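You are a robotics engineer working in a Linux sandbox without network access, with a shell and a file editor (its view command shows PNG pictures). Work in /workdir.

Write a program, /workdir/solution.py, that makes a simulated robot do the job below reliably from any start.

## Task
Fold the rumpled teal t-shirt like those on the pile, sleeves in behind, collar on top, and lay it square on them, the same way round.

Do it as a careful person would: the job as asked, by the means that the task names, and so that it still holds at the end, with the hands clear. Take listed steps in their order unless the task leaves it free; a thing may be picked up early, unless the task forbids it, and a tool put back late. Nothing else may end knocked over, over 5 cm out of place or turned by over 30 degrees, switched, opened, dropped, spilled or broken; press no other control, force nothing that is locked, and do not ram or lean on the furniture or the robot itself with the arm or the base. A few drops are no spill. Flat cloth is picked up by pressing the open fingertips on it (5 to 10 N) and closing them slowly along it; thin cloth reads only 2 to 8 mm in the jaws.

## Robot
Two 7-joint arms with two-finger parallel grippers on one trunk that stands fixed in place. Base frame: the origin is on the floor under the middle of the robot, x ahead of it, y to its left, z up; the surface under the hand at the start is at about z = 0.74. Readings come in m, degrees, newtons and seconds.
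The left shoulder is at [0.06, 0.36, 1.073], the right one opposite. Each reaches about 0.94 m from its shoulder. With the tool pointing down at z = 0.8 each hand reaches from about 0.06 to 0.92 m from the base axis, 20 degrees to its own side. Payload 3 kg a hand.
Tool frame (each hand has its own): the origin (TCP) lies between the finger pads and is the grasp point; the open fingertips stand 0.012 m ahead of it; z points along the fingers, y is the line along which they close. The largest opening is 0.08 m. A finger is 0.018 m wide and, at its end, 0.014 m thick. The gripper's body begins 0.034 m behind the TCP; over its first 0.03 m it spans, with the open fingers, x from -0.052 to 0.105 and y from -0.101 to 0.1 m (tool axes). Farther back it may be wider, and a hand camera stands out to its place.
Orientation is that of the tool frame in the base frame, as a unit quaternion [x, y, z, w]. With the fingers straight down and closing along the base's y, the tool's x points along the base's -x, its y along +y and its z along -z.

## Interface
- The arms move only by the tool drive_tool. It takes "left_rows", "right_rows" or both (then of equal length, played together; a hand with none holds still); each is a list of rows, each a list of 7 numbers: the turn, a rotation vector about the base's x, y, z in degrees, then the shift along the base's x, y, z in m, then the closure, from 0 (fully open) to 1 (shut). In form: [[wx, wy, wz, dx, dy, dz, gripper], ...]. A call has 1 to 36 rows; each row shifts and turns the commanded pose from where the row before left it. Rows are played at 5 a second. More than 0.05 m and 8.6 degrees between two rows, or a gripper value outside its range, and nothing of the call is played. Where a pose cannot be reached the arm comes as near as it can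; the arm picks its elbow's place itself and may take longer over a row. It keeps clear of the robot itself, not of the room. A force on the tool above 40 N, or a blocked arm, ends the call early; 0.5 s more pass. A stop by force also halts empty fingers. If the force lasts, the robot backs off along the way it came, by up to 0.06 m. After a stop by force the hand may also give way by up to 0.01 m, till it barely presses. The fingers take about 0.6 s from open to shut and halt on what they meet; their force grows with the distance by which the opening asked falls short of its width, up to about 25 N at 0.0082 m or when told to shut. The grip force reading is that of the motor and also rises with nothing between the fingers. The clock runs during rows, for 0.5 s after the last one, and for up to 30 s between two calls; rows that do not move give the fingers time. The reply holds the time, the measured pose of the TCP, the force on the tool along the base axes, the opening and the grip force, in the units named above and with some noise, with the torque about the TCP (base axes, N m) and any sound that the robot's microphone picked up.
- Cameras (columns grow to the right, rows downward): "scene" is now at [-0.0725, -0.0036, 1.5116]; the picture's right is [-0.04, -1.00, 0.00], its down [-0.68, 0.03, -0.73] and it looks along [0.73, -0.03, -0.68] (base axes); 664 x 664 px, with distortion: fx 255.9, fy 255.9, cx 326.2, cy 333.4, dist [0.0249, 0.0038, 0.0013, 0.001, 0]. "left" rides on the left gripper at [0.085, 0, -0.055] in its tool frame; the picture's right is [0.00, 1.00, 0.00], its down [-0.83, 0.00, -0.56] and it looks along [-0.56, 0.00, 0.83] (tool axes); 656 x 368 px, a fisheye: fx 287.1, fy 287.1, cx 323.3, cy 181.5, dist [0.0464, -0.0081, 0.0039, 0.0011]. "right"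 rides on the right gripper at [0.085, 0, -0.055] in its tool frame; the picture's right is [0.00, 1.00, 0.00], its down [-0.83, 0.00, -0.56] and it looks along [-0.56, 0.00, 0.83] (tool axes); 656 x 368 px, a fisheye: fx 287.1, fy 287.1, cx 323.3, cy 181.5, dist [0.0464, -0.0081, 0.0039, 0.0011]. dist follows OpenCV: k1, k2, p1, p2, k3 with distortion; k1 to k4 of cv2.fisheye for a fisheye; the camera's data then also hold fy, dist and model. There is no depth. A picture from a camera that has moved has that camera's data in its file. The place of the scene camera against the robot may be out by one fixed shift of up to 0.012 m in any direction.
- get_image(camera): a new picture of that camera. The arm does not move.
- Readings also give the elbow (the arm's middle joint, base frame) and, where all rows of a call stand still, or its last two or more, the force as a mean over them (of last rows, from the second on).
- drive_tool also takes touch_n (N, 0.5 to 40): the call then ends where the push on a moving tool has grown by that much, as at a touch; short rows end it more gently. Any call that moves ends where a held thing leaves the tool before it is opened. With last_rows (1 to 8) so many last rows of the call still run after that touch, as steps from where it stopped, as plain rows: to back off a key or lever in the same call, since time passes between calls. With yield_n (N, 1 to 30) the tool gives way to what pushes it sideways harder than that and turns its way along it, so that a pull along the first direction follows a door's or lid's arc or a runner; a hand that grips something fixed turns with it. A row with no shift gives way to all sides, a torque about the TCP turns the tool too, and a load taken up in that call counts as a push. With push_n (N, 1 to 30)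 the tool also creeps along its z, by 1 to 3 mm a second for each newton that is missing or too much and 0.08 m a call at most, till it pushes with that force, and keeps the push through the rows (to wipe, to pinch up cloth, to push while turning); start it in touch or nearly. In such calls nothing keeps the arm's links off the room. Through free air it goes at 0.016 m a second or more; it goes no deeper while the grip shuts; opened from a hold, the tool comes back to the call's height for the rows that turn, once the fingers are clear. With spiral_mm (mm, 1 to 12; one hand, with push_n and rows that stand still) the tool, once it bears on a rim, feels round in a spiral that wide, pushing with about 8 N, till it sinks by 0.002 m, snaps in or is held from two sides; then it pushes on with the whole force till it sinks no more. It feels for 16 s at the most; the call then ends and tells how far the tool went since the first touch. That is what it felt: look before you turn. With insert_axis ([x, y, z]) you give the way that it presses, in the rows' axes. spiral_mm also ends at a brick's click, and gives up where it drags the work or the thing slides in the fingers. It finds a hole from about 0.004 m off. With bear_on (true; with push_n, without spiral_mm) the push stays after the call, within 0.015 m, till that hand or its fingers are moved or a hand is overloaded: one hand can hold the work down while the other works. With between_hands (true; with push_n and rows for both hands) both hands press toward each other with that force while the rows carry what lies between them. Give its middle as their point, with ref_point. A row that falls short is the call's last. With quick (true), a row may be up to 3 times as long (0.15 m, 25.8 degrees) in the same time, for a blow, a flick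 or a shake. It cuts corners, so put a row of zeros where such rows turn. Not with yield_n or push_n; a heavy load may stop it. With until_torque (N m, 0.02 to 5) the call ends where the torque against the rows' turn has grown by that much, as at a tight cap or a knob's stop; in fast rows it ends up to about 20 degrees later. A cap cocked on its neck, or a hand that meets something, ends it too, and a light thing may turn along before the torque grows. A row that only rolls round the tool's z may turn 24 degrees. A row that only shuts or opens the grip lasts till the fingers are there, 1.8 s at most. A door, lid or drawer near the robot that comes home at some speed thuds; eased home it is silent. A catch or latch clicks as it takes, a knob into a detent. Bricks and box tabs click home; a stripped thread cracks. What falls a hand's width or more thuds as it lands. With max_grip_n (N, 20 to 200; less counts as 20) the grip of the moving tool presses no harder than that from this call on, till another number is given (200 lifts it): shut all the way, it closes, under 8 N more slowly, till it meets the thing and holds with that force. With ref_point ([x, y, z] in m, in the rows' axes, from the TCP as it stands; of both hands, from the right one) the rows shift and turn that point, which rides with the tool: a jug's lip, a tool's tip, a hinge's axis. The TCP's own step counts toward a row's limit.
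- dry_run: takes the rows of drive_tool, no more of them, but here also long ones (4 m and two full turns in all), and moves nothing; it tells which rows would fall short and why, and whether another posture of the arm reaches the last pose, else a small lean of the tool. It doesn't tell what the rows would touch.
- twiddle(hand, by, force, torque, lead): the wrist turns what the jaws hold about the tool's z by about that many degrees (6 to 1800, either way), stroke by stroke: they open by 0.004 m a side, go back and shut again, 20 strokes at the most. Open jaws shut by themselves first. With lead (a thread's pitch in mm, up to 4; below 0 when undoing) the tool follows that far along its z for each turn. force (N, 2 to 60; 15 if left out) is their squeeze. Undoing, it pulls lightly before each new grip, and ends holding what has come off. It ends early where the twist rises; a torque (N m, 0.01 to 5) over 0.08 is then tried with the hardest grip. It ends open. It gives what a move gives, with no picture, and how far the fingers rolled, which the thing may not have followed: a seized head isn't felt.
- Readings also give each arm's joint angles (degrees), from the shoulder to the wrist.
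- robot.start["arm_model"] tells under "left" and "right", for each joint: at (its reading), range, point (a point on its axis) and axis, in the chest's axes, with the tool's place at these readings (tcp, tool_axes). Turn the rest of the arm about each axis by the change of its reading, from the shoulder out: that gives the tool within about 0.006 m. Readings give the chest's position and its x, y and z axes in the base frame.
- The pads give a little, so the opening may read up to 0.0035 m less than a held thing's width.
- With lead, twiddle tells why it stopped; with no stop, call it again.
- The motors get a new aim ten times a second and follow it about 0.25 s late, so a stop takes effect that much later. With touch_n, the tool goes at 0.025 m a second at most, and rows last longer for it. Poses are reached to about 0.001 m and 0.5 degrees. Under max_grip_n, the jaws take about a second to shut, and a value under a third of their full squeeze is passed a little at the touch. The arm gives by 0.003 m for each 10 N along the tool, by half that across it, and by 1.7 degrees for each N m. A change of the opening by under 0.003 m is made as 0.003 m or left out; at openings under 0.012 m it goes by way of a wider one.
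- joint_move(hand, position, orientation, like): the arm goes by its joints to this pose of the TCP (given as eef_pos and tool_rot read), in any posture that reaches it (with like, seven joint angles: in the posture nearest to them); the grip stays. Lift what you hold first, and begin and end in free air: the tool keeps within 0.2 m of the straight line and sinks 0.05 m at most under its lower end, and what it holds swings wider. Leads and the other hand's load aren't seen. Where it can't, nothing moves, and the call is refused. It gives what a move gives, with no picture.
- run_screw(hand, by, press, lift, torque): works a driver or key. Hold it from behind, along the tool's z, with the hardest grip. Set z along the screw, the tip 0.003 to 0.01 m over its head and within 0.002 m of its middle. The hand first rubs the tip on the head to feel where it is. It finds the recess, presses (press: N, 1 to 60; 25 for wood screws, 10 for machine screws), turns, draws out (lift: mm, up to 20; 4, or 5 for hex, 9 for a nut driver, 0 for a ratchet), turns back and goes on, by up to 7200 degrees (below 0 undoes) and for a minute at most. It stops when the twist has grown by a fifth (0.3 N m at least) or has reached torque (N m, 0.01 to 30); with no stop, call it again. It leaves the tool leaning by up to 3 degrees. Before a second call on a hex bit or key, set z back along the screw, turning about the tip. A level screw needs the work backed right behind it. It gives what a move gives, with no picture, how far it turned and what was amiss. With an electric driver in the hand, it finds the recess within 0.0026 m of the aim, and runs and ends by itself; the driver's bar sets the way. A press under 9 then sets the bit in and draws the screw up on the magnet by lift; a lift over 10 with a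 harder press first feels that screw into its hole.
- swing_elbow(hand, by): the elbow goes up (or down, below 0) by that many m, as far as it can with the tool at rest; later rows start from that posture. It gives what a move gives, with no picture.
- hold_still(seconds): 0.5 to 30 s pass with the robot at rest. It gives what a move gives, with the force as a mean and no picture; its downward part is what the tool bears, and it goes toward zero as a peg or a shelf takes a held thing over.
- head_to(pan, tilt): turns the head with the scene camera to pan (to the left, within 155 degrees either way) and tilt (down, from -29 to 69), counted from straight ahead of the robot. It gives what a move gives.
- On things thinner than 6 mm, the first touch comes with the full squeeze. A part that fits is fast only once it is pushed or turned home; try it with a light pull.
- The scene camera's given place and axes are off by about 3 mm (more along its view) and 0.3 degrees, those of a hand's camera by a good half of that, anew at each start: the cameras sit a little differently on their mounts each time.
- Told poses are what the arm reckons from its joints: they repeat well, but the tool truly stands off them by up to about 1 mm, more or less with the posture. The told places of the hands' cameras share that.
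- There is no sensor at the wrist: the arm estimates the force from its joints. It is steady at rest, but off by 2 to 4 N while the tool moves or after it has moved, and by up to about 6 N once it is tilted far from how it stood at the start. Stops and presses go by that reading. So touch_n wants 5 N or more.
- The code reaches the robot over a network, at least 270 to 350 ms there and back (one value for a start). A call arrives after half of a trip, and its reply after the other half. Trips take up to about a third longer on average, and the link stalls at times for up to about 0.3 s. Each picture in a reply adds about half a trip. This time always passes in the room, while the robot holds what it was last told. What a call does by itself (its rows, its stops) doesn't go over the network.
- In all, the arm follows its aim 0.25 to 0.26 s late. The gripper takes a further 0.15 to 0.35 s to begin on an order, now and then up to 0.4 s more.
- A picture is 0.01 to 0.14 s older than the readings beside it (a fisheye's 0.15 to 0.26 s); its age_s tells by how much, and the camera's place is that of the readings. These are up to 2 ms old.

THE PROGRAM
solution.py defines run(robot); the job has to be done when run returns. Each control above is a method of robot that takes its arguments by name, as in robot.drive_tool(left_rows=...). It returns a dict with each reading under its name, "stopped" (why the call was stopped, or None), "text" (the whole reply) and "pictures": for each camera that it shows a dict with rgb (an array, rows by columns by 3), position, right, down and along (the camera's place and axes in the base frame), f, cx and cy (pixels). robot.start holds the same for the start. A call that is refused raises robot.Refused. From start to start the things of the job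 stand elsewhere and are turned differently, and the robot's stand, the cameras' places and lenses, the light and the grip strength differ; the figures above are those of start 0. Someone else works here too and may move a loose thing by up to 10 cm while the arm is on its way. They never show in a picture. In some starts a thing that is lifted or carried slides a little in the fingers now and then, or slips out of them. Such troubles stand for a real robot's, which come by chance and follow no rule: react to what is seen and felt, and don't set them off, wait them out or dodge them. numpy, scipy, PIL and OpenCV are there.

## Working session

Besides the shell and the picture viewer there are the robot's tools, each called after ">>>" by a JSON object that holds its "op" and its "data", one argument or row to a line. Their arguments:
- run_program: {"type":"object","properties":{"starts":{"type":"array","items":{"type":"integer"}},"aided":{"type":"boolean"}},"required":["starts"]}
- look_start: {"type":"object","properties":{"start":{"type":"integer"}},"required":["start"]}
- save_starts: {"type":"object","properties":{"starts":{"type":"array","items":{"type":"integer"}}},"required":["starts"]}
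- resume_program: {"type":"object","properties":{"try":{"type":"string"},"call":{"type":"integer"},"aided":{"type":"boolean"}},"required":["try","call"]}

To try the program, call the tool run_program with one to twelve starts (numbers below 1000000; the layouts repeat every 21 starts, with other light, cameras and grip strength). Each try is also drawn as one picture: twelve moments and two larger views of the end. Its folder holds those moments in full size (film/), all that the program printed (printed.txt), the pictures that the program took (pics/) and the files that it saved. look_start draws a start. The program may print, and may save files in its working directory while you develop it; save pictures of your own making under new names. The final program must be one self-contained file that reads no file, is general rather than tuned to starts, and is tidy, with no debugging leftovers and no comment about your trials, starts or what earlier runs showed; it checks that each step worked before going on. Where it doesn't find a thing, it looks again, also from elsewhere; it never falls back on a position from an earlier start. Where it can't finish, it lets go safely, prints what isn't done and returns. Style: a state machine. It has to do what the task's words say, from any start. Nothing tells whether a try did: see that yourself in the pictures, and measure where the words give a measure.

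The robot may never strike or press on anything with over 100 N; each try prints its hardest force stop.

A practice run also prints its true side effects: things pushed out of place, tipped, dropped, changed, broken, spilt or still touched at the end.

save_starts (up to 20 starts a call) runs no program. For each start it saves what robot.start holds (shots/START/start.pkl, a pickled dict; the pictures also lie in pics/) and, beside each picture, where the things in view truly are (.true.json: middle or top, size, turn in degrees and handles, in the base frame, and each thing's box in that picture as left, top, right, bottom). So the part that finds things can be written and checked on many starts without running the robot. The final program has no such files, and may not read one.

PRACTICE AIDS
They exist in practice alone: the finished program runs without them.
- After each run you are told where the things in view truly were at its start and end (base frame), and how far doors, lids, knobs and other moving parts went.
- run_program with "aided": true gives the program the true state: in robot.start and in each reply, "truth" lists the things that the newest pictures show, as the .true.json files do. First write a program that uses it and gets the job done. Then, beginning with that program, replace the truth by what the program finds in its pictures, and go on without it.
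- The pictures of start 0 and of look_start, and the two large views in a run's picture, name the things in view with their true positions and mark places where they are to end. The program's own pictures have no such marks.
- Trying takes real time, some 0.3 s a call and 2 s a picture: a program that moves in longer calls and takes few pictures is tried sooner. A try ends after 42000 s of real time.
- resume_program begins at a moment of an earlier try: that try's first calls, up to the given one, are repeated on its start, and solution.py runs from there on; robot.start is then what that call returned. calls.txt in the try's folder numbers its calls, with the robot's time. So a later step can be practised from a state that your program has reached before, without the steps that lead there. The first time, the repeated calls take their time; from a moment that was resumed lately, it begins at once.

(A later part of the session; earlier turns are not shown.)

```bash
cd /workdir/dev; cat src/b_vision.py
```

```text
# ---------------------------------------------------------------- seeing

CELL = 0.002
GRID_CORNER = np.array([1.15, 0.80])
GRID = GRID_CORNER - CELL * np.moveaxis(np.indices((400, 650)), 0, -1)


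def to_cells(points):
    return (GRID_CORNER - np.asarray(points)) / CELL


def project(picture, points):
    """Pixels at which points of the base frame show in a picture."""
    rays = points - np.asarray(picture['position'])
    x, y, z = (rays @ np.asarray(picture[axis]) for axis in ('right', 'down', 'along'))
    k = picture['dist']
    if picture['model'] == 'fisheye':
        r = np.hypot(x, y) + 1e-12
        a = np.arctan2(r, z)
        scale = a * (1 + a**2 * (k[0] + a**2 * (k[1] + a**2 * (k[2] + a**2 * k[3])))) / r
        u, v = x * scale, y * scale
    else:
        x, y = x / np.maximum(z, 1e-3), y / np.maximum(z, 1e-3)
        r2 = x * x + y * y
        scale = 1 + r2 * (k[0] + r2 * (k[1] + r2 * k[4]))
        u = x * scale + 2 * k[2] * x * y + k[3] * (r2 + 2 * x * x)
        v = y * scale + k[2] * (r2 + 2 * y * y) + 2 * k[3] * x * y
    return np.stack([picture['cx'] + picture['f'] * u, picture['cy'] + picture['fy'] * v], -1)


class TopView:
    """A picture redrawn as seen from above, true to scale at height z."""

    def __init__(self, picture, z):
        self.z, self.eye = z, np.asarray(picture['position'])
        pixels = project(picture, np.dstack([GRID, np.full(GRID.shape[:2], z)])).astype(np.float32)
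        rgb = cv2.remap(np.ascontiguousarray(picture['rgb']), pixels, None, cv2.INTER_LINEAR)
        self.rgb = cv2.GaussianBlur(rgb, (0, 0), 0.8).astype(np.float32)
        r, g, b = np.moveaxis(self.rgb, -1, 0)
        self.teal = (r < 0.7 * np.minimum(g, b) - 4) & (b > 0.7 * g) & (g > 0.7 * b)
        self.orange = (r > 1.2 * g + 10) & (r > 1.4 * b)

    def shadow(self, corners, top):
        """The cells that an upright box with this footprint hides."""
        lid = self.eye[:2] + (corners - self.eye[:2]) * (self.eye[2] - self.z) / (self.eye[2] - top)
        cells = np.round(to_cells(np.vstack([corners, lid]))[:, ::-1]).astype(np.int32)
        return cv2.fillConvexPoly(np.zeros(self.teal.shape, np.uint8), cv2.convexHull(cells), 1) > 0

    def print_near(self, guess, radius):
        """The middle of the orange print that lies nearest to a guess, or None."""
        labels, count = ndimage.label(ndimage.binary_dilation(self.orange, iterations=4))
        marks = [GRID[(labels == i + 1) & self.orange] for i in range(count)]
        middles = [mark.mean(0) for mark in marks if 2e-4 < len(mark) * CELL**2 < 3e-3]
        return min((m for m in middles if length(m - guess) < radius), key=lambda m: length(m - guess), default=None)

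    def cloths(self, allowed=True):
        """The teal patches of some size, the largest first."""
        labels, _ = ndimage.label(ndimage.binary_opening(self.teal & allowed))
        sizes = np.bincount(labels.ravel())[1:] * CELL**2
        return [Shape(ndimage.binary_fill_holes(labels == i + 1), self)
                for i in np.argsort(-sizes) if sizes[i] > 0.008]


class Shape:
    """The silhouette of a piece of cloth on the table."""

    def __init__(self, mask, view):
        self.mask, self.view = mask, view
        self.points = GRID[mask]
        self.centre = self.points.mean(0)
        self.area = len(self.points) * CELL**2
        contour = max(cv2.findContours(mask.astype(np.uint8), cv2.RETR_EXTERNAL, cv2.CHAIN_APPROX_NONE)[0], key=len)
        self.outline = GRID[contour[:, 0, 1], contour[:, 0, 0]]
        inside, outside = (cv2.distanceTransform(m.astype(np.uint8), cv2.DIST_L2, 5) for m in (mask, ~mask))
        self.depths = CELL * np.where(mask, inside - 0.5, 0.5 - outside)
        self.shows_print = (mask & view.orange).sum() * CELL**2 > 1e-4

    def depth(self, points, order=1):
        """How far points lie inside the outline; negative outside."""
        return ndimage.map_coordinates(self.depths, np.moveaxis(to_cells(points), -1, 0), order=order, mode='nearest')

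    def around(self, point, radius):
        return self.points[np.linalg.norm(self.points - point, axis=1) < radius]

    def farthest_from(self, point):
        return self.outline[np.argmax(np.linalg.norm(self.outline - point, axis=1))]

    def corner(self, guess, outward, radius=0.03):
        """The point of the outline near a guess that stands out most in a direction."""
        gaps = np.linalg.norm(self.outline - guess, axis=1)
        near = self.outline[gaps < max(radius, gaps.min() + CELL)]
        height = near @ outward
        return near[height > height.max() - CELL].mean(0)

    def inward(self, tip):
        return towards(tip, self.around(tip, 0.04).mean(0))


class Frame:
    """Where a flat shirt lies: its neck, the way down to its hem and the way out to one side."""

    def __init__(self, origin, down, out):
        self.origin, self.down, self.out = origin, down, out

    def to_table(self, points):
        return self.origin + np.asarray(points) @ np.array([self.out, self.down])

    def to_shirt(self, points):
        return (points - self.origin) @ np.array([self.out, self.down]).T


class Pattern:
    """A stretch of the flat shirt's outline, to be found in a silhouette."""

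    def __init__(self, corners):
        whole = np.vstack([HALF_SHIRT, HALF_SHIRT[::-1] * [-1, 1]]).astype(np.float32)
        probes = []
        for a, b in zip(corners, corners[1:]):
            across = 0.008 * left_of(towards(a, b))
            for p in np.linspace(a, b, round(length(b - a) / 0.012), endpoint=False):
                probes += [p - across, p, p + across]
        self.probes = np.array(probes)
        self.depths = np.array([cv2.pointPolygonTest(whole, tuple(p), True) for p in self.probes])

    def misfits(self, shape, poses, mirror, order=1):
        """Mean miss in m for each pose: where the cuff's top lies, and the bearing of the hem."""
        down = unit(poses[:, 2])[:, None]
        local = self.probes - CUFF_TOP
        points = poses[:, None, :2] + local[:, :1] * mirror * left_of(down) + local[:, 1:] * down
        return np.minimum(np.abs(shape.depth(points, order) - self.depths), 0.015).mean(1)

    def settle(self, shape, pose, mirror):
        steps = np.moveaxis(np.indices((3, 3, 3)), 0, -1).reshape(-1, 3) - 1
        for size in [4] * 4 + [2] * 4 + [1] * 4 + [0.5] * 3:
            poses = pose + steps * size * np.array([0.001, 0.001, 0.5])
            misfits = self.misfits(shape, poses, mirror)
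            pose = poses[np.argmin(misfits)]
        down = unit(pose[2])
        out = mirror * left_of(down)
        return misfits.min(), Frame(pose[:2] - CUFF_TOP[0] * out - CUFF_TOP[1] * down, down, out)

    def search(self, shape):
        """The best (misfit, frame) of each handedness at up to two places, the best first."""
        tips = shape.outline[::4]
        turns = np.arange(0, 360, 6)
        poses = np.column_stack([np.repeat(tips, len(turns), 0), np.tile(turns, len(tips))])
        found = []
        for mirror in (1, -1):
            misfits = self.misfits(shape, poses, mirror, order=0)
            for _ in range(2):
                best = poses[np.argmin(misfits)]
                found.append(self.settle(shape, best, mirror))
                misfits[np.linalg.norm(poses[:, :2] - best[:2], axis=1) < 0.05] = np.inf
        return sorted(found, key=lambda fit: fit[0])

    def refit(self, shape, frame):
        pose = np.append(frame.to_table(CUFF_TOP), bearing(frame.down))
        return self.settle(shape, pose, np.sign(frame.out @ left_of(frame.down)))


SLEEVE = Pattern([SHOULDER, CUFF_TOP, CUFF_LOW, ARMPIT, ARMPIT + [0, 0.07]])
WHOLE_SIDE = Pattern([NECK * [-1, 1], *HALF_SHIRT])


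class Side:
    """The top of a sleeve's cuff and the hem's corner below it."""

    def __init__(self, frame, cuff, hem):
        self.frame, self.cuff, self.hem = frame, cuff, hem


def end_of_seam(shape, frame):
    """Follows the outline down from an armpit to the hem's corner; None where there is none."""
    armpit = frame.to_table(ARMPIT)
    start = np.argmin(np.linalg.norm(shape.outline - armpit, axis=1))
    seams = [np.roll(shape.outline, -start, 0)[::way] for way in (1, -1)]
    seam = min(seams, key=lambda s: length(s[30] - (armpit + 0.06 * frame.down)))
    reach = np.linalg.norm(seam - armpit, axis=1)
    seam_length = HEM[1] - ARMPIT[1]
    seam = seam[:min(200, np.argmax(np.append(reach, 1) > seam_length + 0.045))]
    first = np.argmax(reach > seam_length - 0.055)
    if not 0 < first < len(seam):
        return None
    down = towards(armpit, seam[first])
    out = left_of(down) * np.sign(left_of(down) @ frame.out)
    last = first + np.argmax(seam[first:] @ (down + out))
    bulge = np.abs((seam[:last] - armpit) @ left_of(towards(armpit, seam[last]))).max()
    return seam[last] if first < last < len(seam) - 5 and bulge < 0.03 and down @ frame.down > 0.8 else None


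def find_sides(shape):
    """The sides of the shirt that show in its silhouette from the cuff to the hem."""
    sides = [Side(frame, shape.corner(frame.to_table(CUFF_TOP), frame.out, 0.015), end_of_seam(shape, frame))
             for misfit, frame in SLEEVE.search(shape) if misfit < 0.0045]
    return [side for side in sides if side.hem is not None]


def side_of_triangle(shape):
    """The side of a shirt that lies doubled along its diagonal: from the apex to the nearer end."""
    end = shape.farthest_from(shape.centre)
    ends = [end, shape.farthest_from(end)]
    apex = shape.outline[np.argmax(np.abs((shape.outline - end) @ left_of(towards(*ends))))]
    hem = min(ends, key=lambda point: length(point - apex))
    if shape.area < 0.07 or abs(length(hem - apex) - length(HEM - CUFF_TOP)) > 0.04:
        return []
    mirror = np.sign((apex - shape.centre) @ left_of(hem - apex))
    down = unit(bearing(hem - apex) + mirror * (bearing(HEM - CUFF_TOP) - 90))
    out = mirror * left_of(down)
    return [Side(Frame(apex - CUFF_TOP[0] * out - CUFF_TOP[1] * down, down, out), apex, hem)]


def edge_line(along, across, low, high, sign):
    """Straight line (slope, offset) through one long edge between low and high, and its waviness."""
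    stations = np.arange(low, high, 0.01)
    edge = np.array([sign * (np.max(sign * across[np.abs(along - s) < 0.005], initial=-1) + CELL / 2)
                     for s in stations])
    line = np.polyfit(stations, edge, 1)
    return line, np.abs(edge - np.polyval(line, stations)).max()


class Oblong:
    """A folded shirt as a rectangle; axis points from its foot to its head."""

    def __init__(self, shape, axis):
        for _ in range(3):
            along, across = ((shape.points - shape.centre) @ v for v in (axis, left_of(axis)))
            low, high = along.min() + 0.025, along.max() - 0.035
            (left, wavy_l), (right, wavy_r) = (edge_line(along, across, low, high, sign) for sign in (1, -1))
            self.axis = axis
            axis = unit(bearing(axis) + np.degrees(np.arctan((left[0] + right[0]) / 2)))
        self.across = left_of(self.axis)
        self.widths = np.polyval(left - right, [low, high])
        self.width, self.wavy = self.widths.mean(), max(wavy_l, wavy_r)
        middle = (left[1] + right[1]) / 2
        half = 0.35 * self.width
        foot, _ = edge_line(across, along, middle - half, middle + half, -1)
        start = np.polyval(foot, middle)
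        self.skew = np.degrees(np.arctan(foot[0]))
        self.length = along.max() + CELL / 2 - start
        self.foot = shape.centre + middle * self.across + start * self.axis
        self.centre = self.foot + self.axis * self.length / 2
        self.notch = along.max() - along[np.abs(across - middle) < 0.01].max(initial=-1)
        self.fill = shape.area / (self.width * self.length)

    def corners(self, margin=0.0):
        a, b = (self.length / 2 + margin) * self.axis, (self.width / 2 + margin) * self.across
        return self.centre + np.array([a + b, a - b, -a - b, b - a])


def as_folded_shirt(shape):
    """The oblong whose head is the side of a silhouette that has the neck's notch."""
    turn = cv2.minAreaRect(shape.outline.astype(np.float32))[2]
    return max((Oblong(shape, unit(turn + 90 * i)) for i in range(4)), key=lambda box: box.notch)


def find_stack(cloths):
    """The silhouette that is a neatly folded shirt with its print up, or None."""
    for cloth in cloths:
        if cloth.shows_print and cloth.area > 0.02:
            box = as_folded_shirt(cloth)
            if box.wavy < 0.012 and box.fill > 0.88:
                return cloth
    return None


def print_height(pictures, guess):
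    """The height at which two pictures from different places show a print at the same spot."""
    levels = (TABLE_Z, TABLE_Z + 0.06)
    spots = [[TopView(picture, z).print_near(guess, 0.12) for picture in pictures] for z in levels]
    if any(spot is None for pair in spots for spot in pair):
        return None
    low, high = (first - second for first, second in spots)
    return levels[0] + (levels[1] - levels[0]) * (low @ (low - high)) / length(low - high)**2


def find_mat(view, shirt):
    """The near and the right edge of the even surface on which the shirt lies."""
    ring = (shirt.depths < -0.01) & (shirt.depths > -0.04)
    blue = view.rgb[..., 2] / np.median(view.rgb[ring][:, 2])
    blue[ndimage.binary_dilation(view.teal | shirt.mask, iterations=4)] = np.nan
    row, column = to_cells(shirt.centre).astype(int)
    edges = []
    for band, start in ((blue[:, column - 90:column + 90], row), (blue[row - 40:row + 90].T, column)):
        profile = np.ma.median(np.ma.masked_invalid(band[start:]), axis=1).filled(1)
        drop = profile[4:] / np.maximum(profile[:-4], 0.01)
        first = np.argmax(drop < 0.8)
        if drop[first] >= 0.8:
            return None
        edges.append(start + first + np.argmin(drop[first:first + 4]) + 2)
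    return GRID_CORNER - CELL * np.array(edges)
```

```bash
cd /workdir/dev; cat src/c_arms.py
```

```text
# ---------------------------------------------------------------- moving
#
# A pose is [x, y, z, yaw, lean x, lean y, opening]: the tool points down, is turned by yaw
# (0: camera toward the robot) and leans so that the fingers point along the lean (degrees).

XY, Z, YAW, LEAN, OPENING = slice(0, 2), 2, 3, slice(4, 6), 6
WIDE_OPEN = 0.08
TOUCH_Z = TABLE_Z + 0.015
POINT_DOWN = Rotation.from_quat([0, 1, 0, 0])
FULL_STRETCH = 0.703


class Interrupted(Exception):
    """A move did not go as planned."""


def pose(xy, z, yaw, lean=(0, 0), opening=0.0):
    return np.array([*xy, z, yaw, *lean, opening], float)


def changed(old, shift=(0, 0), up=0.0, turn=0.0, opening=None):
    new = old + [*shift, up, turn, 0, 0, 0]
    if opening is not None:
        new[OPENING] = opening
    return new


def leaning(lean):
    return Rotation.from_rotvec([lean[1], -lean[0], 0], degrees=True)


def rotation(p):
    return leaning(p[LEAN]) * Rotation.from_euler('z', p[YAW], degrees=True) * POINT_DOWN


def shoulder(hand):
    return np.array([0.06, 0.36 * SIDE[hand], 1.073])


def heading(hand, xy):
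    return bearing(xy - shoulder(hand)[XY])


def fingers_axis(p):
    tilt = np.radians(length(p[LEAN]))
    return np.append(np.sin(tilt) * towards(0, p[LEAN]), -np.cos(tilt))


def wrist(p):
    return p[:3] - 0.207 * fingers_axis(p)


def stretch(hand, p):
    """Distance from the shoulder to the end of the forearm in this pose."""
    axis, span = fingers_axis(p), wrist(p) - shoulder(hand)
    return np.hypot(span @ axis, length(span - (span @ axis) * axis) - 0.088)


def reaching(hand, xy, z, yaw, lean=(0, 0), opening=0.0):
    """A pose in the air that leans farther outward as far as the reach needs."""
    outward = unit(heading(hand, np.asarray(xy)))
    options = [pose(xy, z, yaw, lean + tilt * outward, opening) for tilt in range(0, 56, 2)]
    return min(options, key=lambda p: max(stretch(hand, p), FULL_STRETCH - 0.008))


def clearance(poses):
    """How far each wrist keeps from the other arm, seen from above; 0 where the arms cross."""
    gaps, beyond = [], []
    for hand in HANDS:
        own, base, other = wrist(poses[hand])[XY], shoulder(OTHER[hand])[XY], wrist(poses[OTHER[hand]])[XY]
        arm = towards(base, other)
        beside = SIDE[hand] * (own - base) @ left_of(arm)
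        gaps.append(abs(beside) if (own - other) @ arm < 0 else length(own - other))
        beyond.append(beside < 0)
    return 0.0 if all(beyond) else min(gaps)


def rows_along(track):
    return [[*map(float, (rotation(b) * rotation(a).inv()).as_rotvec(degrees=True)), *map(float, b[:3] - a[:3]),
             float(np.clip(1 - b[OPENING] / WIDE_OPEN, 0, 1))] for a, b in zip(track, track[1:])]


class Linkage:
    """The joints of one arm, to foresee where its elbow will go."""

    def __init__(self, model, chest):
        self.rest, self.limits = np.radians(model['at']), np.radians(model['range']).T
        self.points, self.axes = np.add(model['point'], chest), np.array(model['axis'])
        self.tcp, self.tool = np.add(model['tcp'], chest), Rotation.from_matrix(np.transpose(model['tool_axes']))

    def approach(self, postures, p):
        """One least step of each posture toward a pose, with the elbows and the misses before it."""
        turn, shift = Rotation.identity(len(postures)), np.zeros((len(postures), 3))
        points, axes = [], []
        for point, axis, angles in zip(self.points, self.axes, (postures - self.rest).T):
            points.append(turn.apply(point) + shift)
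            axes.append(turn.apply(axis))
            step = Rotation.from_rotvec(axes[-1] * angles[:, None])
            turn, shift = step * turn, step.apply(shift - points[-1]) + points[-1]
        tcp = turn.apply(self.tcp) + shift
        effects = np.stack([np.hstack([np.cross(a, tcp - q), 0.3 * a]) for a, q in zip(axes, points)], -1)
        error = np.hstack([p[:3] - tcp, 0.3 * (rotation(p) * (turn * self.tool).inv()).as_rotvec()])
        weights = np.linalg.solve(effects @ effects.transpose(0, 2, 1) + 1e-4 * np.eye(6), error[..., None])
        postures = np.clip(postures + (effects * weights).sum(1), *self.limits)
        return postures, points[3], np.linalg.norm(error, axis=1)

    def follow(self, postures, track):
        """For each posture: the elbow's places along a track, and the worst miss."""
        elbows, misses = [], []
        for p in track:
            postures, elbow, miss = self.approach(self.approach(postures, p)[0], p)
            elbows.append(elbow)
            misses.append(miss)
        return np.array(elbows), np.max(misses, 0)


class Arms:
    """Both arms, driven from pose to pose."""

    def __init__(self, robot):
        self.robot, self.reading = robot, robot.start
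        self.links = {hand: Linkage(robot.start['arm_model'][hand], robot.start['chest position']) for hand in HANDS}
        self.elbow_limit = {'left': 0.39, 'right': 0.55}
        self.aim = {}
        for hand in HANDS:
            self.aim[hand] = pose((0, 0), 0, 0, opening=self.reading[hand + '_grip_width'])
            self.aim[hand] = self.measured(hand)

    def measured(self, hand):
        turned = Rotation.from_quat(self.reading[hand + '_tool_rot'])
        axis = turned.apply([0, 0, 1])
        lean = np.degrees(np.arccos(np.clip(-axis[2], -1, 1))) * towards(0, axis[XY])
        yaw = bearing((leaning(lean).inv() * turned).apply([-1, 0, 0]))
        aim, position = self.aim[hand], self.reading[hand + '_eef_pos']
        return pose(position[:2], position[2], aim[YAW] + wrap(yaw - aim[YAW]), lean, aim[OPENING])

    def holds(self, hand):
        return self.aim[hand][OPENING] == 0 and self.reading[hand + '_grip_width'] > 0.0008

    def holding(self):
        return [hand for hand in HANDS if self.holds(hand)]

    def plan(self, legs):
        """The poses of each hand, row by row. A leg maps hands to poses, and 'step' to m a row."""
        tracks = {hand: [self.aim[hand]] for hand in HANDS if any(hand in leg for leg in legs)}
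        for leg in legs:
            moves = {hand: leg.get(hand, track[-1]) - track[-1] for hand, track in tracks.items()}
            count = max(max(length(move[:3]) / leg.get('step', 0.049), length(move[3:6]) / 8.4)
                        for move in moves.values())
            count = max(leg.get('rows', 1), int(np.ceil(count - 1e-6)))
            for hand, track in tracks.items():
                track.extend(track[-1] + np.outer(np.arange(1, count + 1) / count, moves[hand]))
        return tracks

    def play(self, tracks, **options):
        """Drives along the tracks and returns why that was stopped, or None."""
        for first in range(0, len(next(iter(tracks.values()))) - 1, 36):
            rows = {}
            for hand, track in tracks.items():
                part = track[first:first + 37]
                rows[hand + '_rows'] = rows_along(part)
                self.aim[hand] = changed(part[-1], opening=round(part[-1][OPENING], 4))
            self.reading = self.robot.drive_tool(**rows, **options)
            if self.reading['stopped']:
                self.aim.update({hand: self.measured(hand) for hand in tracks})
                return self.reading['stopped']
        return None

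    def can_reach(self, *legs):
        """Whether the arms could go through these legs without falling short or meeting each other."""
        tracks = self.plan(legs)
        count = len(next(iter(tracks.values())))
        picks = np.unique(np.linspace(0, count - 1, 25).round().astype(int))
        rows = {hand + '_rows': rows_along([track[i] for i in picks]) for hand, track in tracks.items()}
        return 'every row is in reach' in self.robot.dry_run(**rows)['text']

    def arrange_elbows(self, *legs):
        """Swings the elbows, with the tools at rest in free air, so that they stay tucked in along these legs."""
        for hand, track in self.plan(legs).items():
            aim, inward = self.aim[hand], np.arange(-20, 71, 10)
            postures = np.tile(self.reading[hand + '_joint angles'], (len(inward) + 1, 1)).astype(float)
            postures[1:, [0, 2, 4]] = np.outer(inward, [0.65, -1, 0.6]) - [SIDE[hand] * heading(hand, aim[XY]), 0, 0]
            postures = np.radians(postures)
            for _ in range(8):
                postures = self.links[hand].approach(postures, aim)[0]
            elbows, misses = self.links[hand].follow(postures, track)
            spread = (SIDE[hand] * elbows[..., 1] + np.clip(0.5 * (elbows[..., 0] - 0.15), 0, 0.06)).max(0)
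            costs = 100 * np.maximum(spread - self.elbow_limit[hand], 0) + 30 * misses + np.abs(postures[:, 2])
            best = np.argmin(costs)
            if costs[best] < costs[0] - 0.5 and aim[Z] > TABLE_Z + 0.08:
                self.reading = self.robot.joint_move(hand=hand, position=aim[:3].tolist(),
                                                     orientation=rotation(aim).as_quat().tolist(),
                                                     like=np.degrees(postures[best]).tolist())
                if self.reading['stopped']:
                    self.aim[hand] = self.measured(hand)
                    raise Interrupted(self.reading['stopped'])

    def move(self, *legs):
        """Moves leg by leg and makes sure that the hands arrive and keep what they hold."""
        tracks = self.plan(legs)
        carrying = [hand for hand in self.holding() if hand not in tracks or tracks[hand][-1][OPENING] < 1e-6]
        stopped = self.play(tracks)
        if stopped:
            raise Interrupted(stopped)
        for hand in tracks:
            aim, actual = self.aim[hand], self.measured(hand)
            miss = length(aim[:3] - actual[:3])
            if miss > 0.006 or length(aim[3:6] - actual[3:6]) > 3:
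                self.aim[hand] = actual
            if miss > 0.025:
                raise Interrupted(f'the {hand} hand fell short by {miss:.3f} m')
        if not all(self.holds(hand) for hand in carrying):
            raise Interrupted('the cloth slipped out of the fingers')

    def pinch(self, hands, floor=TOUCH_Z):
        """Presses the open fingertips on the cloth below them and shuts them along it."""
        for hand in hands:
            down = changed(self.aim[hand], up=floor - 0.008 - self.aim[hand][Z])
            self.play(self.plan([{hand: down, 'step': 0.005}]), touch_n=6)
        pressed = {hand: changed(self.aim[hand], up=-0.0015, turn=0.2, opening=0.75 * self.aim[hand][OPENING]) for hand in hands}
        shut = {hand: changed(pressed[hand], turn=0.6, opening=0) for hand in hands}
        rested = {hand: changed(shut[hand], turn=-0.8) for hand in hands}
        self.play(self.plan([pressed, {**shut, 'rows': 3}, {**rested, 'rows': 2}]))
        return all(self.holds(hand) for hand in hands)

    def releasing(self, poses, opening=0.03, shift=(0, 0)):
        """Legs that open the fingers at these poses and lift them clear of the cloth."""
        opened = {hand: changed(p, turn=0.6, opening=opening) for hand, p in poses.items()}
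        return [{**opened, 'rows': 2},
                {**{hand: changed(p, shift, up=0.003) for hand, p in opened.items()}, 'rows': 2},
                {hand: changed(p, shift, up=0.06) for hand, p in opened.items()} | {'step': 0.03}]
```

```bash
cd /workdir/dev; cat src/d_job.py
```

```text
# ---------------------------------------------------------------- the job

CUFF_HOLD = np.array([0.233, 0.122])
HEM_HOLD = np.array([0.142, 0.420])
HANG_SPAN = 0.29
SLACK_SPAN = 0.24
HEM_DIP = 0.02
HALF_OPENING = 0.035
HALF_ARCH = 0.1
HALF_SWEEP = 0.02
TIP_OPENING = 0.04
SIDE_OPENING = 0.035
CREASE_LOSS = 0.011
HEM_NARROWER = 0.004
PACKET_OPENING = 0.05
PACKET_LEAN = 30
PACKET_DRAG = 0.025
LONG_HOLD = 0.42
TIME_LIMIT = 600


def arch(start, end, z_start, z_end, height):
    """Places (xy, z) over which a held edge is turned from start to end."""
    return [(start + share * (end - start), z_start + share * (z_end - z_start) + rise * height)
            for share, rise in ((0.15, 0.5), (0.5, 1.0), (0.8, 0.5), (1.0, 0.0))]


def raised(poses, height):
    return {hand: changed(p, up=height) for hand, p in poses.items()}


class Job:
    """A state machine: each state is a method that returns the next one."""

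    def __init__(self, robot):
        self.robot, self.arms = robot, Arms(robot)
        self.pile, self.pile_top, self.pile_print = None, None, None
        self.near, self.right = None, None
        self.shirt = None
        self.stage = 'loose'
        self.trailed = 0
        self.setbacks = 0

    def run(self):
        state = self.survey
        while state:
            self.note('state', state.__name__)
            try:
                state = state()
            except (Interrupted, self.robot.Refused) as why:
                self.note('interrupted', why)
                state = self.recover

    def note(self, *words):
        pass

    # ---- helpers

    @property
    def left(self):
        """The left end of the free part of the mat."""
        return self.pile.corners()[:, 1].min()

    @property
    def middle(self):
        return (self.left + self.right) / 2

    @property
    def width(self):
        """The width to which the shirt is folded."""
        return self.pile.width - 0.002

    def picture(self, camera):
        return self.robot.get_image(camera=camera)['pictures'][camera]

    def resting(self, hand):
        y = self.left - 0.06 if hand == 'left' else -0.34
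        return pose((self.near - 0.02, y), 1.0, -SIDE[hand] * 50, opening=WIDE_OPEN)

    def looking(self, y):
        return pose((self.near + 0.11, y), 1.1, 0, (-8, 0), WIDE_OPEN)

    def free_cloth(self, picture, z):
        """The largest piece of cloth beside the pile, or None."""
        view = TopView(picture, z)
        free = ~view.shadow(self.pile.corners(0.012), self.pile_top) & (GRID[..., 1] > self.right - 0.03)
        return next(iter(view.cloths(free)), None)

    def look_at_pile(self, centre):
        look = {'left': pose(centre - 0.05, 1.03, 0, (-8, 0), WIDE_OPEN)}
        self.arms.arrange_elbows(look)
        self.arms.move(look, {})
        return self.picture('left')

    def clear_of_pile(self, p):
        body = p[:3] + rotation(p).apply([[x, y, -0.034] for x, y in ((0.105, 0), (0, 0.1), (0, -0.1))])
        beside = np.abs((body[:, XY] - self.pile.centre) @ np.array([self.pile.axis, self.pile.across]).T)
        over = (beside < np.array([self.pile.length, self.pile.width]) / 2 + 0.005).all(1)
        return not (over & (body[:, Z] < self.pile_top + 0.006)).any()

    def above_pile(self, p):
        while not self.clear_of_pile(p):
            p = changed(p, up=0.004)
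        return p

    def pinch_options(self, hand, point, pleat, opening):
        """(cost, pose) of the ways to pinch at a point, with the pleat running along a bearing."""
        ahead = heading(hand, point)
        options = []
        for yaw in wrap(pleat) + np.arange(-390, 391, 15):
            if -190 < SIDE[hand] * (yaw - ahead) < 100:
                for tilt in (0, 10, 19):
                    p = pose(point, TOUCH_Z, yaw, tilt * unit(yaw), opening)
                    if stretch(hand, p) < FULL_STRETCH and self.clear_of_pile(p):
                        askew = abs(wrap(2 * (yaw - pleat))) / 2
                        options.append((askew + 0.25 * abs(yaw - ahead + 40 * SIDE[hand]) + 0.3 * tilt, p))
        return sorted(options, key=lambda option: option[0])

    def pair_options(self, targets):
        """(cost, poses) of the ways in which both hands pinch their (point, pleat), the cheapest first."""
        left, right = (self.pinch_options(hand, *targets[hand], SIDE_OPENING)[:20] for hand in HANDS)
        options = []
        for left_cost, left_pose in left:
            for right_cost, right_pose in right:
                poses = {'left': left_pose, 'right': right_pose}
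                gap = clearance(poses)
                if gap > 0.14:
                    options.append((left_cost + right_cost + 600 * max(0, 0.22 - gap), poses))
        return sorted(options, key=lambda option: option[0])

    def on_mat(self, point, inward):
        """A point to pinch, moved into the cloth until there is table under it."""
        for _ in range(10):
            if point[0] > self.near - 0.004 and point[1] > self.right + 0.004:
                break
            point = point + 0.005 * inward
        return point

    def get_ready(self, poses, onward=(), before=()):
        """Sets the elbows for a pinch and what follows it, and tells whether all of that is in reach."""
        legs = [*before, raised(poses, 0.07), poses, *onward]
        self.arms.arrange_elbows(*legs)
        return self.arms.can_reach(*legs)

    def grab(self, poses, height=0.022, before=()):
        """Brings the hands over the poses and pinches there."""
        self.arms.move(*before, raised(poses, height + 0.05), raised(poses, height))
        if not self.arms.pinch(list(poses)):
            self.arms.move(*self.arms.releasing({hand: self.arms.aim[hand] for hand in poses}))
            raise Interrupted('the fingers missed the cloth')

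    # ---- states

    def survey(self):
        """Finds the pile, the shirt and the edges of the mat."""
        for x, y in ((0.64, 0.08), (0.6, 0.18), (0.6, -0.05)):
            self.arms.move({'left': pose((x, y), 1.1, 0, (-8, 0), WIDE_OPEN),
                            'right': pose((0.5, -0.35), 1.02, 50, opening=WIDE_OPEN)}, {})
            overview = self.picture('left')
            cloths = [cloth for cloth in TopView(overview, TABLE_Z + 0.02).cloths() if cloth.area > 0.02]
            stack = find_stack(cloths)
            if stack is None or len(cloths) < 2:
                continue
            edges = find_mat(TopView(overview, TABLE_Z), next(cloth for cloth in cloths if cloth is not stack))
            if edges is None:
                continue
            self.near, self.right = edges
            self.arms.elbow_limit['left'] = stack.centre[1] - 0.055
            close = self.look_at_pile(stack.centre)
            height = print_height([overview, close], stack.centre)
            stack = height and find_stack(TopView(close, height - 0.008).cloths())
            if stack:
                self.pile, self.pile_top = as_folded_shirt(stack), height + 0.01
                self.pile_print = TopView(close, height).print_near(self.pile.centre, 0.1)
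                self.note('pile', self.pile.centre, bearing(self.pile.axis), self.pile.widths, self.pile.length, 'print', self.pile_print, height, 'mat', edges)
                return self.inspect
        print('Not done: the shirt and its pile were not found.')
        return None

    def inspect(self):
        """Looks at the shirt from above with the hands out of the way."""
        aside = changed(self.resting('right'), (-0.08, -0.18) if self.stage in ('strip', 'packet') else (0, 0))
        self.arms.move({'right': aside, 'left': self.looking(self.middle)}, {})
        picture = self.picture('left')
        spot = TopView(picture, self.pile_top - 0.01).print_near(self.pile_print, 0.015)
        self.shirt = self.free_cloth(picture, TABLE_Z + {'strip': 0.008, 'packet': 0.012}.get(self.stage, 0.005))
        if spot is None or self.shirt is None:
            self.note('lost', spot)
            self.setbacks += 1
            return self.survey if self.setbacks < 9 else None
        return self.choose

    def choose(self):
        """Goes on with the next fold if the last one is good, else opens the shirt out again."""
        if self.arms.reading['time'] > TIME_LIMIT:
            print('Not done: the shirt could not be folded in time.')
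            return None
        stage, self.stage = self.stage, 'loose'
        self.note('stage', stage, 'area', self.shirt.area, 'print', self.shirt.shows_print)
        if stage == 'strip' and self.strip_is_neat():
            return self.fold_in_half
        if stage == 'packet' and self.packet_is_neat():
            return self.lay_on_pile
        self.sides = find_sides(self.shirt)
        if not self.sides and stage == 'spread':
            self.sides = side_of_triangle(self.shirt)
        self.note('sides', [(s.cuff, s.hem) for s in self.sides])
        if stage == 'one side' and self.one_side_is_folded():
            return self.fold_near_side
        return self.take_side if self.sides else self.take_tip

    def take_tip(self):
        """Picks the shirt up by the part that sticks out most."""
        outline = self.shirt.outline
        for tip in outline[np.argsort(-np.linalg.norm(outline - self.shirt.centre, axis=1))[::5]]:
            inward = self.shirt.inward(tip)
            point = self.on_mat(tip + 0.018 * inward, inward)
            options = [(cost - 100 * SIDE[hand] * (point[1] - self.middle), hand, p) for hand in HANDS
                       for cost, p in self.pinch_options(hand, point, bearing(inward), 0.05)[:1]]
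            if options:
                break
        else:
            print('Not done: the shirt is out of reach.')
            return None
        _, self.lead, p = min(options, key=lambda option: option[0])
        make_way = [{'left': self.resting('left'), 'right': changed(p, up=0.22)}] if self.lead == 'right' else []
        self.arms.arrange_elbows(*make_way, {self.lead: p})
        self.grab({self.lead: p}, 0.035, make_way)
        self.trailed = 0
        return self.trail

    def trail(self):
        """Hangs the shirt from one hand, trails it over the mat and takes its far tip with the other."""
        lead, free, aim = self.lead, OTHER[self.lead], self.arms.aim
        side, yaw = SIDE[lead], -SIDE[lead] * 60
        start = np.array([self.near + 0.06, self.middle - 0.19 * side])
        end = np.array([min(self.near + 0.3, 0.85), self.middle + 0.26 * side])
        look = {free: self.looking(self.middle - 0.12 * side)}
        release = self.arms.releasing({free: aim[free]}) if aim[free][Z] < 0.9 else [{}]
        self.arms.move(*release[:-1], release[-1] | {lead: changed(aim[lead], up=0.09), 'step': 0.04})
        legs = [{lead: changed(aim[lead], up=0.1), free: self.resting(free)},
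                {lead: reaching(lead, start, 1.25, yaw), free: changed(self.resting(free), (-0.08, 0))},
                {lead: reaching(lead, start + 0.75 * (end - start), 0.84, yaw)},
                {lead: reaching(lead, end, 0.8, yaw), free: self.resting(free)}, look, {}]
        self.arms.arrange_elbows(*legs)
        self.arms.move(*legs)
        self.trailed += 1
        for _ in range(3):
            shirt = self.free_cloth(self.picture(free), TABLE_Z + 0.005)
            if shirt is None:
                break
            tip = shirt.farthest_from(end)
            inward = shirt.inward(tip)
            point = self.on_mat(tip + 0.016 * inward, inward)
            options = [p for _, p in self.pinch_options(free, point, bearing(inward), TIP_OPENING)
                       if clearance({lead: aim[lead], free: p}) > 0.2]
            self.note('length', length(point - end))
            poses = next(({free: p} for p in options[:4] if self.get_ready({free: p})), None)
            if poses is None:
                break
            self.arms.move(raised(poses, 0.072), raised(poses, 0.022))
            if self.arms.pinch([free]):
                self.lead, self.span = free, length(point - end)
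                return self.spread if self.span > LONG_HOLD or self.trailed >= 4 else self.trail
            self.arms.move(*self.arms.releasing({free: aim[free]}), look, {})
        return self.recover

    def spread(self):
        """Stretches the shirt between both hands and draws it over the table's edge onto the mat."""
        y, gap, far = max(0.02, self.right + 0.27), self.near - 0.08, min(self.near + 0.305, 0.845)

        def both(x, z, span, yaw):
            return {hand: reaching(hand, (x, y + SIDE[hand] * span / 2), z, -SIDE[hand] * yaw) for hand in HANDS}

        self.arms.move(raised(self.arms.aim, 0.1))
        legs = [both(gap + 0.16, 1.12, self.span - 0.02, 70), both(gap, 1.14, self.span - 0.02, 70)]
        self.arms.arrange_elbows(*legs, both(gap, 0.8, self.span + 0.04, 70), both(far, 0.785, self.span + 0.04, 40))
        self.arms.move(*legs)
        self.arms.play(self.arms.plan([both(gap, 1.14, self.span + 0.08, 70) | {'step': 0.005}]), touch_n=5)
        span = self.arms.aim['left'][1] - self.arms.aim['right'][1] - 0.01
        self.note('span', self.span, span)
        slack = both(far, 0.772, span - 0.03, 40)
        self.arms.move(both(gap - 0.04, 0.85, span, 70), both(self.near - 0.02, 0.79, span, 70),
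                       both(self.near + 0.2, 0.785, span, 60), both(far, 0.785, span, 40), slack,
                       *self.arms.releasing(slack))
        self.stage = 'spread'
        return self.inspect

    def side_targets(self, side):
        """Where to pinch the sleeve and the hem of one side, and how the pleats shall run."""
        down = towards(side.frame.to_table(ARMPIT), side.hem)
        cuff_in, hem_in = -side.frame.out, self.shirt.inward(side.hem)
        return [(self.on_mat(corner + inset * inward, inward), bearing(down))
                for corner, inset, inward in ((side.cuff, 0.018, cuff_in), (side.hem, 0.02, hem_in))]

    def take_side(self):
        """Pinches a sleeve and the hem's corner below it."""
        options = []
        for side in self.sides:
            cuff, hem = self.side_targets(side)
            for hand in HANDS:
                crossed = -300 * SIDE[hand] * (cuff[0][1] - hem[0][1])
                options += [(cost + crossed, hand, poses)
                            for cost, poses in self.pair_options({hand: cuff, OTHER[hand]: hem})[:6]]
        for cost, self.sleeve_hand, poses in sorted(options, key=lambda option: option[0])[:10]:
            self.note('try', cost, self.sleeve_hand, poses['left'], poses['right'], clearance(poses))
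            if self.get_ready(poses):
                self.grab(poses)
                return self.fold_far_side
        return self.take_tip

    def fold_far_side(self):
        """Draws the shirt flat onto the mat by one side, and turns that side over."""
        aim, sleeve, hem = self.arms.aim, self.sleeve_hand, OTHER[self.sleeve_hand]
        yaws = {}
        for hand in HANDS:
            twist = aim[hand][YAW] - bearing(aim[OTHER[hand]][XY] - aim[hand][XY])
            yaws[hand] = -SIDE[hand] * (90 if abs(wrap(twist)) < 120 else -70)
        y = max(0.02, self.right + 0.29) if sleeve == 'right' else 0.02
        gap, centre = self.near - 0.1, max(self.near + 0.225, 0.76)
        crease = centre + self.width / 2 + CREASE_LOSS
        lead = CUFF_HOLD[0] - HEM_HOLD[0]

        def both(hem_x, hem_z, sleeve_x, sleeve_z, lean=0, span=HANG_SPAN):
            inward = 150 * (HANG_SPAN - span)
            return {hand: reaching(hand, (x, y + SIDE[hand] * span / 2), z, yaws[hand], (lean, -SIDE[hand] * inward))
                    for hand, x, z in ((hem, hem_x, hem_z), (sleeve, sleeve_x, sleeve_z))}

        hang = [both(self.near + 0.05, 1.13, self.near + 0.05, 1.13 + lead, span=SLACK_SPAN),
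                both(gap, 1.17 - HEM_DIP, gap, 1.17 + lead, span=SLACK_SPAN)]
        draw = [both(gap - 0.02, 0.86, gap - 0.02, 0.86 + lead, span=HANG_SPAN - 0.02),
                both(self.near - 0.01, 0.8, self.near + 0.075, 0.85), both(centre + 0.01, 0.8, centre + 0.09, 0.84),
                both(centre + 0.115, 0.82, centre + 0.12, 0.945) | {'step': 0.035}]
        self.arms.move(raised(aim, 0.08))
        self.arms.arrange_elbows(*hang, *draw)
        self.arms.move(*hang)
        self.note('hang')
        self.arms.move(*draw)
        seen = self.free_cloth(self.picture('scene'), TABLE_Z + 0.005)
        face_up = seen is not None and seen.shows_print
        self.note('face up', face_up, 'yaws', yaws, 'sleeve', sleeve)
        end = both(2 * (crease - HEM_NARROWER) - centre - HEM_HOLD[0], 0.768, 2 * crease - centre - CUFF_HOLD[0], 0.768, 14)
        self.arms.move(both(crease - 0.01, 0.8, crease - 0.015, 0.875, 14) | {'step': 0.03},
                       end | {'step': 0.03}, *self.arms.releasing(end, shift=(-0.01, 0)))
        self.stage = 'loose' if face_up else 'one side'
        return self.inspect

    def one_side_is_folded(self):
        """Whether the near half lies flat, back up, and the far side's crease runs straight beside the neck."""
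        for side in self.sides:
            if side.frame.out[0] > -0.8 or self.shirt.shows_print:
                continue
            misfit, frame = WHOLE_SIDE.refit(self.shirt, side.frame)
            out, down = frame.to_shirt(self.shirt.points).T
            line, wavy = edge_line(down, out, 0.05, 0.39, -1)
            offsets = -np.polyval(line, [0.05, 0.39])
            self.note('one side', 'misfit', misfit, 'crease', offsets, 'wavy', wavy, 'hem', frame.to_shirt(side.hem), 'cuff', frame.to_shirt(side.cuff), 'origin', frame.origin, bearing(frame.down))
            if misfit < 0.008 and np.abs(offsets - self.width / 2).max() < 0.04 and wavy < 0.025 and frame.to_shirt(side.hem)[1] > 0.405:
                ends = frame.to_table([[np.polyval(line, v), v] for v in (0.0, HEM[1])])
                along = towards(*ends)
                self.side = side
                self.crease = Frame(ends[0], along, left_of(along) * np.sign(left_of(along) @ frame.out))
                return True
        return False

    def fold_near_side(self):
        """Draws the shirt to the near edge of the mat and turns its near side over."""
        self.collar_way = way = -np.sign(self.crease.down[1])
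        sleeve = 'left' if way > 0 else 'right'
        targets = dict(zip((sleeve, OTHER[sleeve]), self.side_targets(self.side)))
        hem_y = min(-0.13, self.left - 0.04 - HEM[1]) if way > 0 else max(0.23, self.right + 0.035 + HEM[1])
        far_x = max(self.near + 0.012, 0.545) + self.width
        goal = Frame(np.array([far_x, hem_y + way * HEM[1]]), np.array([0, -way]), np.array([-1, 0]))
        places = {}
        for hand, (point, _) in targets.items():
            held = self.crease.to_shirt(point)
            flap = held[0] - self.width - CREASE_LOSS + (0 if hand == sleeve else 2 * HEM_NARROWER)
            start, end = goal.to_table(held), goal.to_table(held - [2 * flap, 0])
            places[hand] = [(point - [0.008, 0], 0.763), (start, 0.765)] + arch(start, end, 0.76, 0.772, 0.85 * flap)
            self.note(hand, 'held', held, 'flap', flap)
        for _, poses in self.pair_options(targets)[:8]:
            legs = [{hand: self.above_pile(reaching(hand, *places[hand][i], poses[hand][YAW])) for hand in HANDS}
                    | {'step': step} for i, step in enumerate((0.01, 0.035, 0.04, 0.04, 0.04, 0.04))]
            self.note('try', poses['left'], poses['right'], clearance(poses))
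            if self.get_ready(poses, legs):
                self.grab(poses)
                self.arms.move(*legs, *self.arms.releasing({hand: legs[-1][hand] for hand in HANDS}, shift=(0.01, 0)))
                self.stage = 'strip'
                return self.inspect
        return self.take_side

    def strip_is_neat(self):
        self.box = box = Oblong(self.shirt, np.array([0, self.collar_way]))
        self.note('strip', 'centre', box.centre, bearing(box.axis), 'widths', box.widths, 'length', box.length, 'wavy', box.wavy, 'skew', box.skew, 'notch', box.notch)
        return np.abs(box.widths - self.width).max() < 0.06 and abs(box.length - HEM[1]) < 0.05

    def fold_in_half(self):
        """Carries the middle of the hem over to the collar."""
        box = self.box
        point = box.foot + (HALF_OPENING / 2 - 0.004) * box.axis
        fold = box.foot + (box.length - self.pile.length + 0.02) * box.axis
        end = 2 * fold - point - 0.015 * box.axis
        places = zip(arch(point, end, 0.765, 0.785, HALF_ARCH), (0, 10, 25, 28), (0.025, 0.04, 0.04, 0.03))
        places = [(xy, z, -tilt * box.axis, step) for (xy, z), tilt, step in places]
        for _, grip in self.pinch_options('left', point, bearing(box.across), HALF_OPENING)[:4]:
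            legs = [{'left': self.above_pile(reaching('left', xy, z, grip[YAW], lean)), 'step': step}
                    for xy, z, lean, step in places]
            self.note('half', grip, legs[-1]['left'])
            if self.get_ready({'left': grip}, legs):
                self.grab({'left': grip}, 0.03)
                self.arms.move(*legs)
                self.note('halved')
                self.arms.move(*self.arms.releasing({'left': legs[-1]['left']}, shift=HALF_SWEEP * box.axis))
                self.stage = 'packet'
                return self.inspect
        return self.choose

    def packet_is_neat(self):
        self.box = box = Oblong(self.shirt, self.box.axis)
        self.note('packet', 'centre', box.centre, bearing(box.axis), 'widths', box.widths, 'length', box.length, 'wavy', box.wavy, 'skew', box.skew, 'fill', box.fill)
        return abs(box.width - self.width) < 0.06 and abs(box.length - self.pile.length) < 0.06

    def lay_on_pile(self):
        """Lifts the folded shirt by its fold and lays it on the pile, front up."""
        box, pile = self.box, self.pile
        turn = wrap(bearing(pile.axis) - bearing(-box.axis))
        yaws = [yaw for yaw in bearing(box.across) + np.arange(-360, 361, 180) if -190 < yaw < 70 and -185 < yaw + turn < 115]
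        yaw = min(yaws, key=lambda a: abs(a + 40))
        grip = pose(box.foot + (PACKET_OPENING / 2 - 0.007) * box.axis, TOUCH_Z, yaw, opening=PACKET_OPENING)
        hang = box.length + 0.025
        end = pile.foot + 0.012 * pile.axis
        over = end + (hang + PACKET_DRAG - 0.01) * pile.axis

        def at(xy, z, lean, step):
            return {'left': reaching('left', xy, z, yaw + turn, lean * pile.axis), 'step': step}

        lift = [{'left': changed(grip, 0.01 * box.axis, 0.03, opening=0), 'step': 0.015},
                {'left': reaching('left', grip[XY] + 0.8 * box.length * box.axis, TABLE_Z + hang + 0.01, yaw), 'step': 0.035},
                {'left': reaching('left', grip[XY] + 0.9 * box.length * box.axis, self.pile_top + hang + 0.035, yaw), 'step': 0.025}]
        carry = [at(over, self.pile_top + hang + 0.02, PACKET_LEAN, 0.03), {'rows': 2}]
        lay = [at(over, self.pile_top + hang - 0.015, PACKET_LEAN, 0.02),
               at(end + 0.03 * pile.axis, self.pile_top + 0.04, PACKET_LEAN, 0.03),
               at(end, self.pile_top + 0.025, PACKET_LEAN, 0.015)]
        self.note('ready', self.get_ready({'left': grip}, lift + carry + lay), yaw, turn)
        self.grab({'left': grip}, 0.035)
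        self.arms.move(*lift)
        self.note('lifted')
        self.arms.move(*carry)
        self.note('over')
        self.arms.move(*lay)
        self.note('laid')
        self.arms.move(*self.arms.releasing({'left': lay[-1]['left']}, shift=-0.01 * pile.axis))
        return self.verify

    def verify(self):
        self.look_at_pile(self.pile.centre)
        self.arms.move({'left': self.looking(self.middle + 0.1)}, {})
        self.picture('left')
        return None

    def recover(self):
        """Puts down over the mat whatever is held, opens the hands and starts again from a look."""
        arms = self.arms
        holding = arms.holding()
        if any(arms.aim[hand][0] < self.near + 0.1 or arms.aim[hand][Z] > 0.85 for hand in holding):
            shift = np.array([self.near + 0.22, self.middle]) - np.mean([arms.aim[hand][XY] for hand in holding], 0)
            places = {hand: arms.aim[hand][XY] + shift for hand in holding}
            for z in (1.0, 0.82):
                arms.play(arms.plan([{hand: reaching(hand, places[hand], z, arms.aim[hand][YAW]) if hand in holding
                                      else self.resting(hand) for hand in HANDS}]))
        low = {hand: arms.aim[hand] for hand in HANDS if arms.aim[hand][Z] < 0.9}
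        if low:
            arms.play(arms.plan(arms.releasing(low)))
        self.setbacks += 1
        if self.setbacks > 8:
            print('Not done: too many setbacks.')
            return None
        return self.inspect if self.pile else self.survey


def run(robot):
    Job(robot).run()
```

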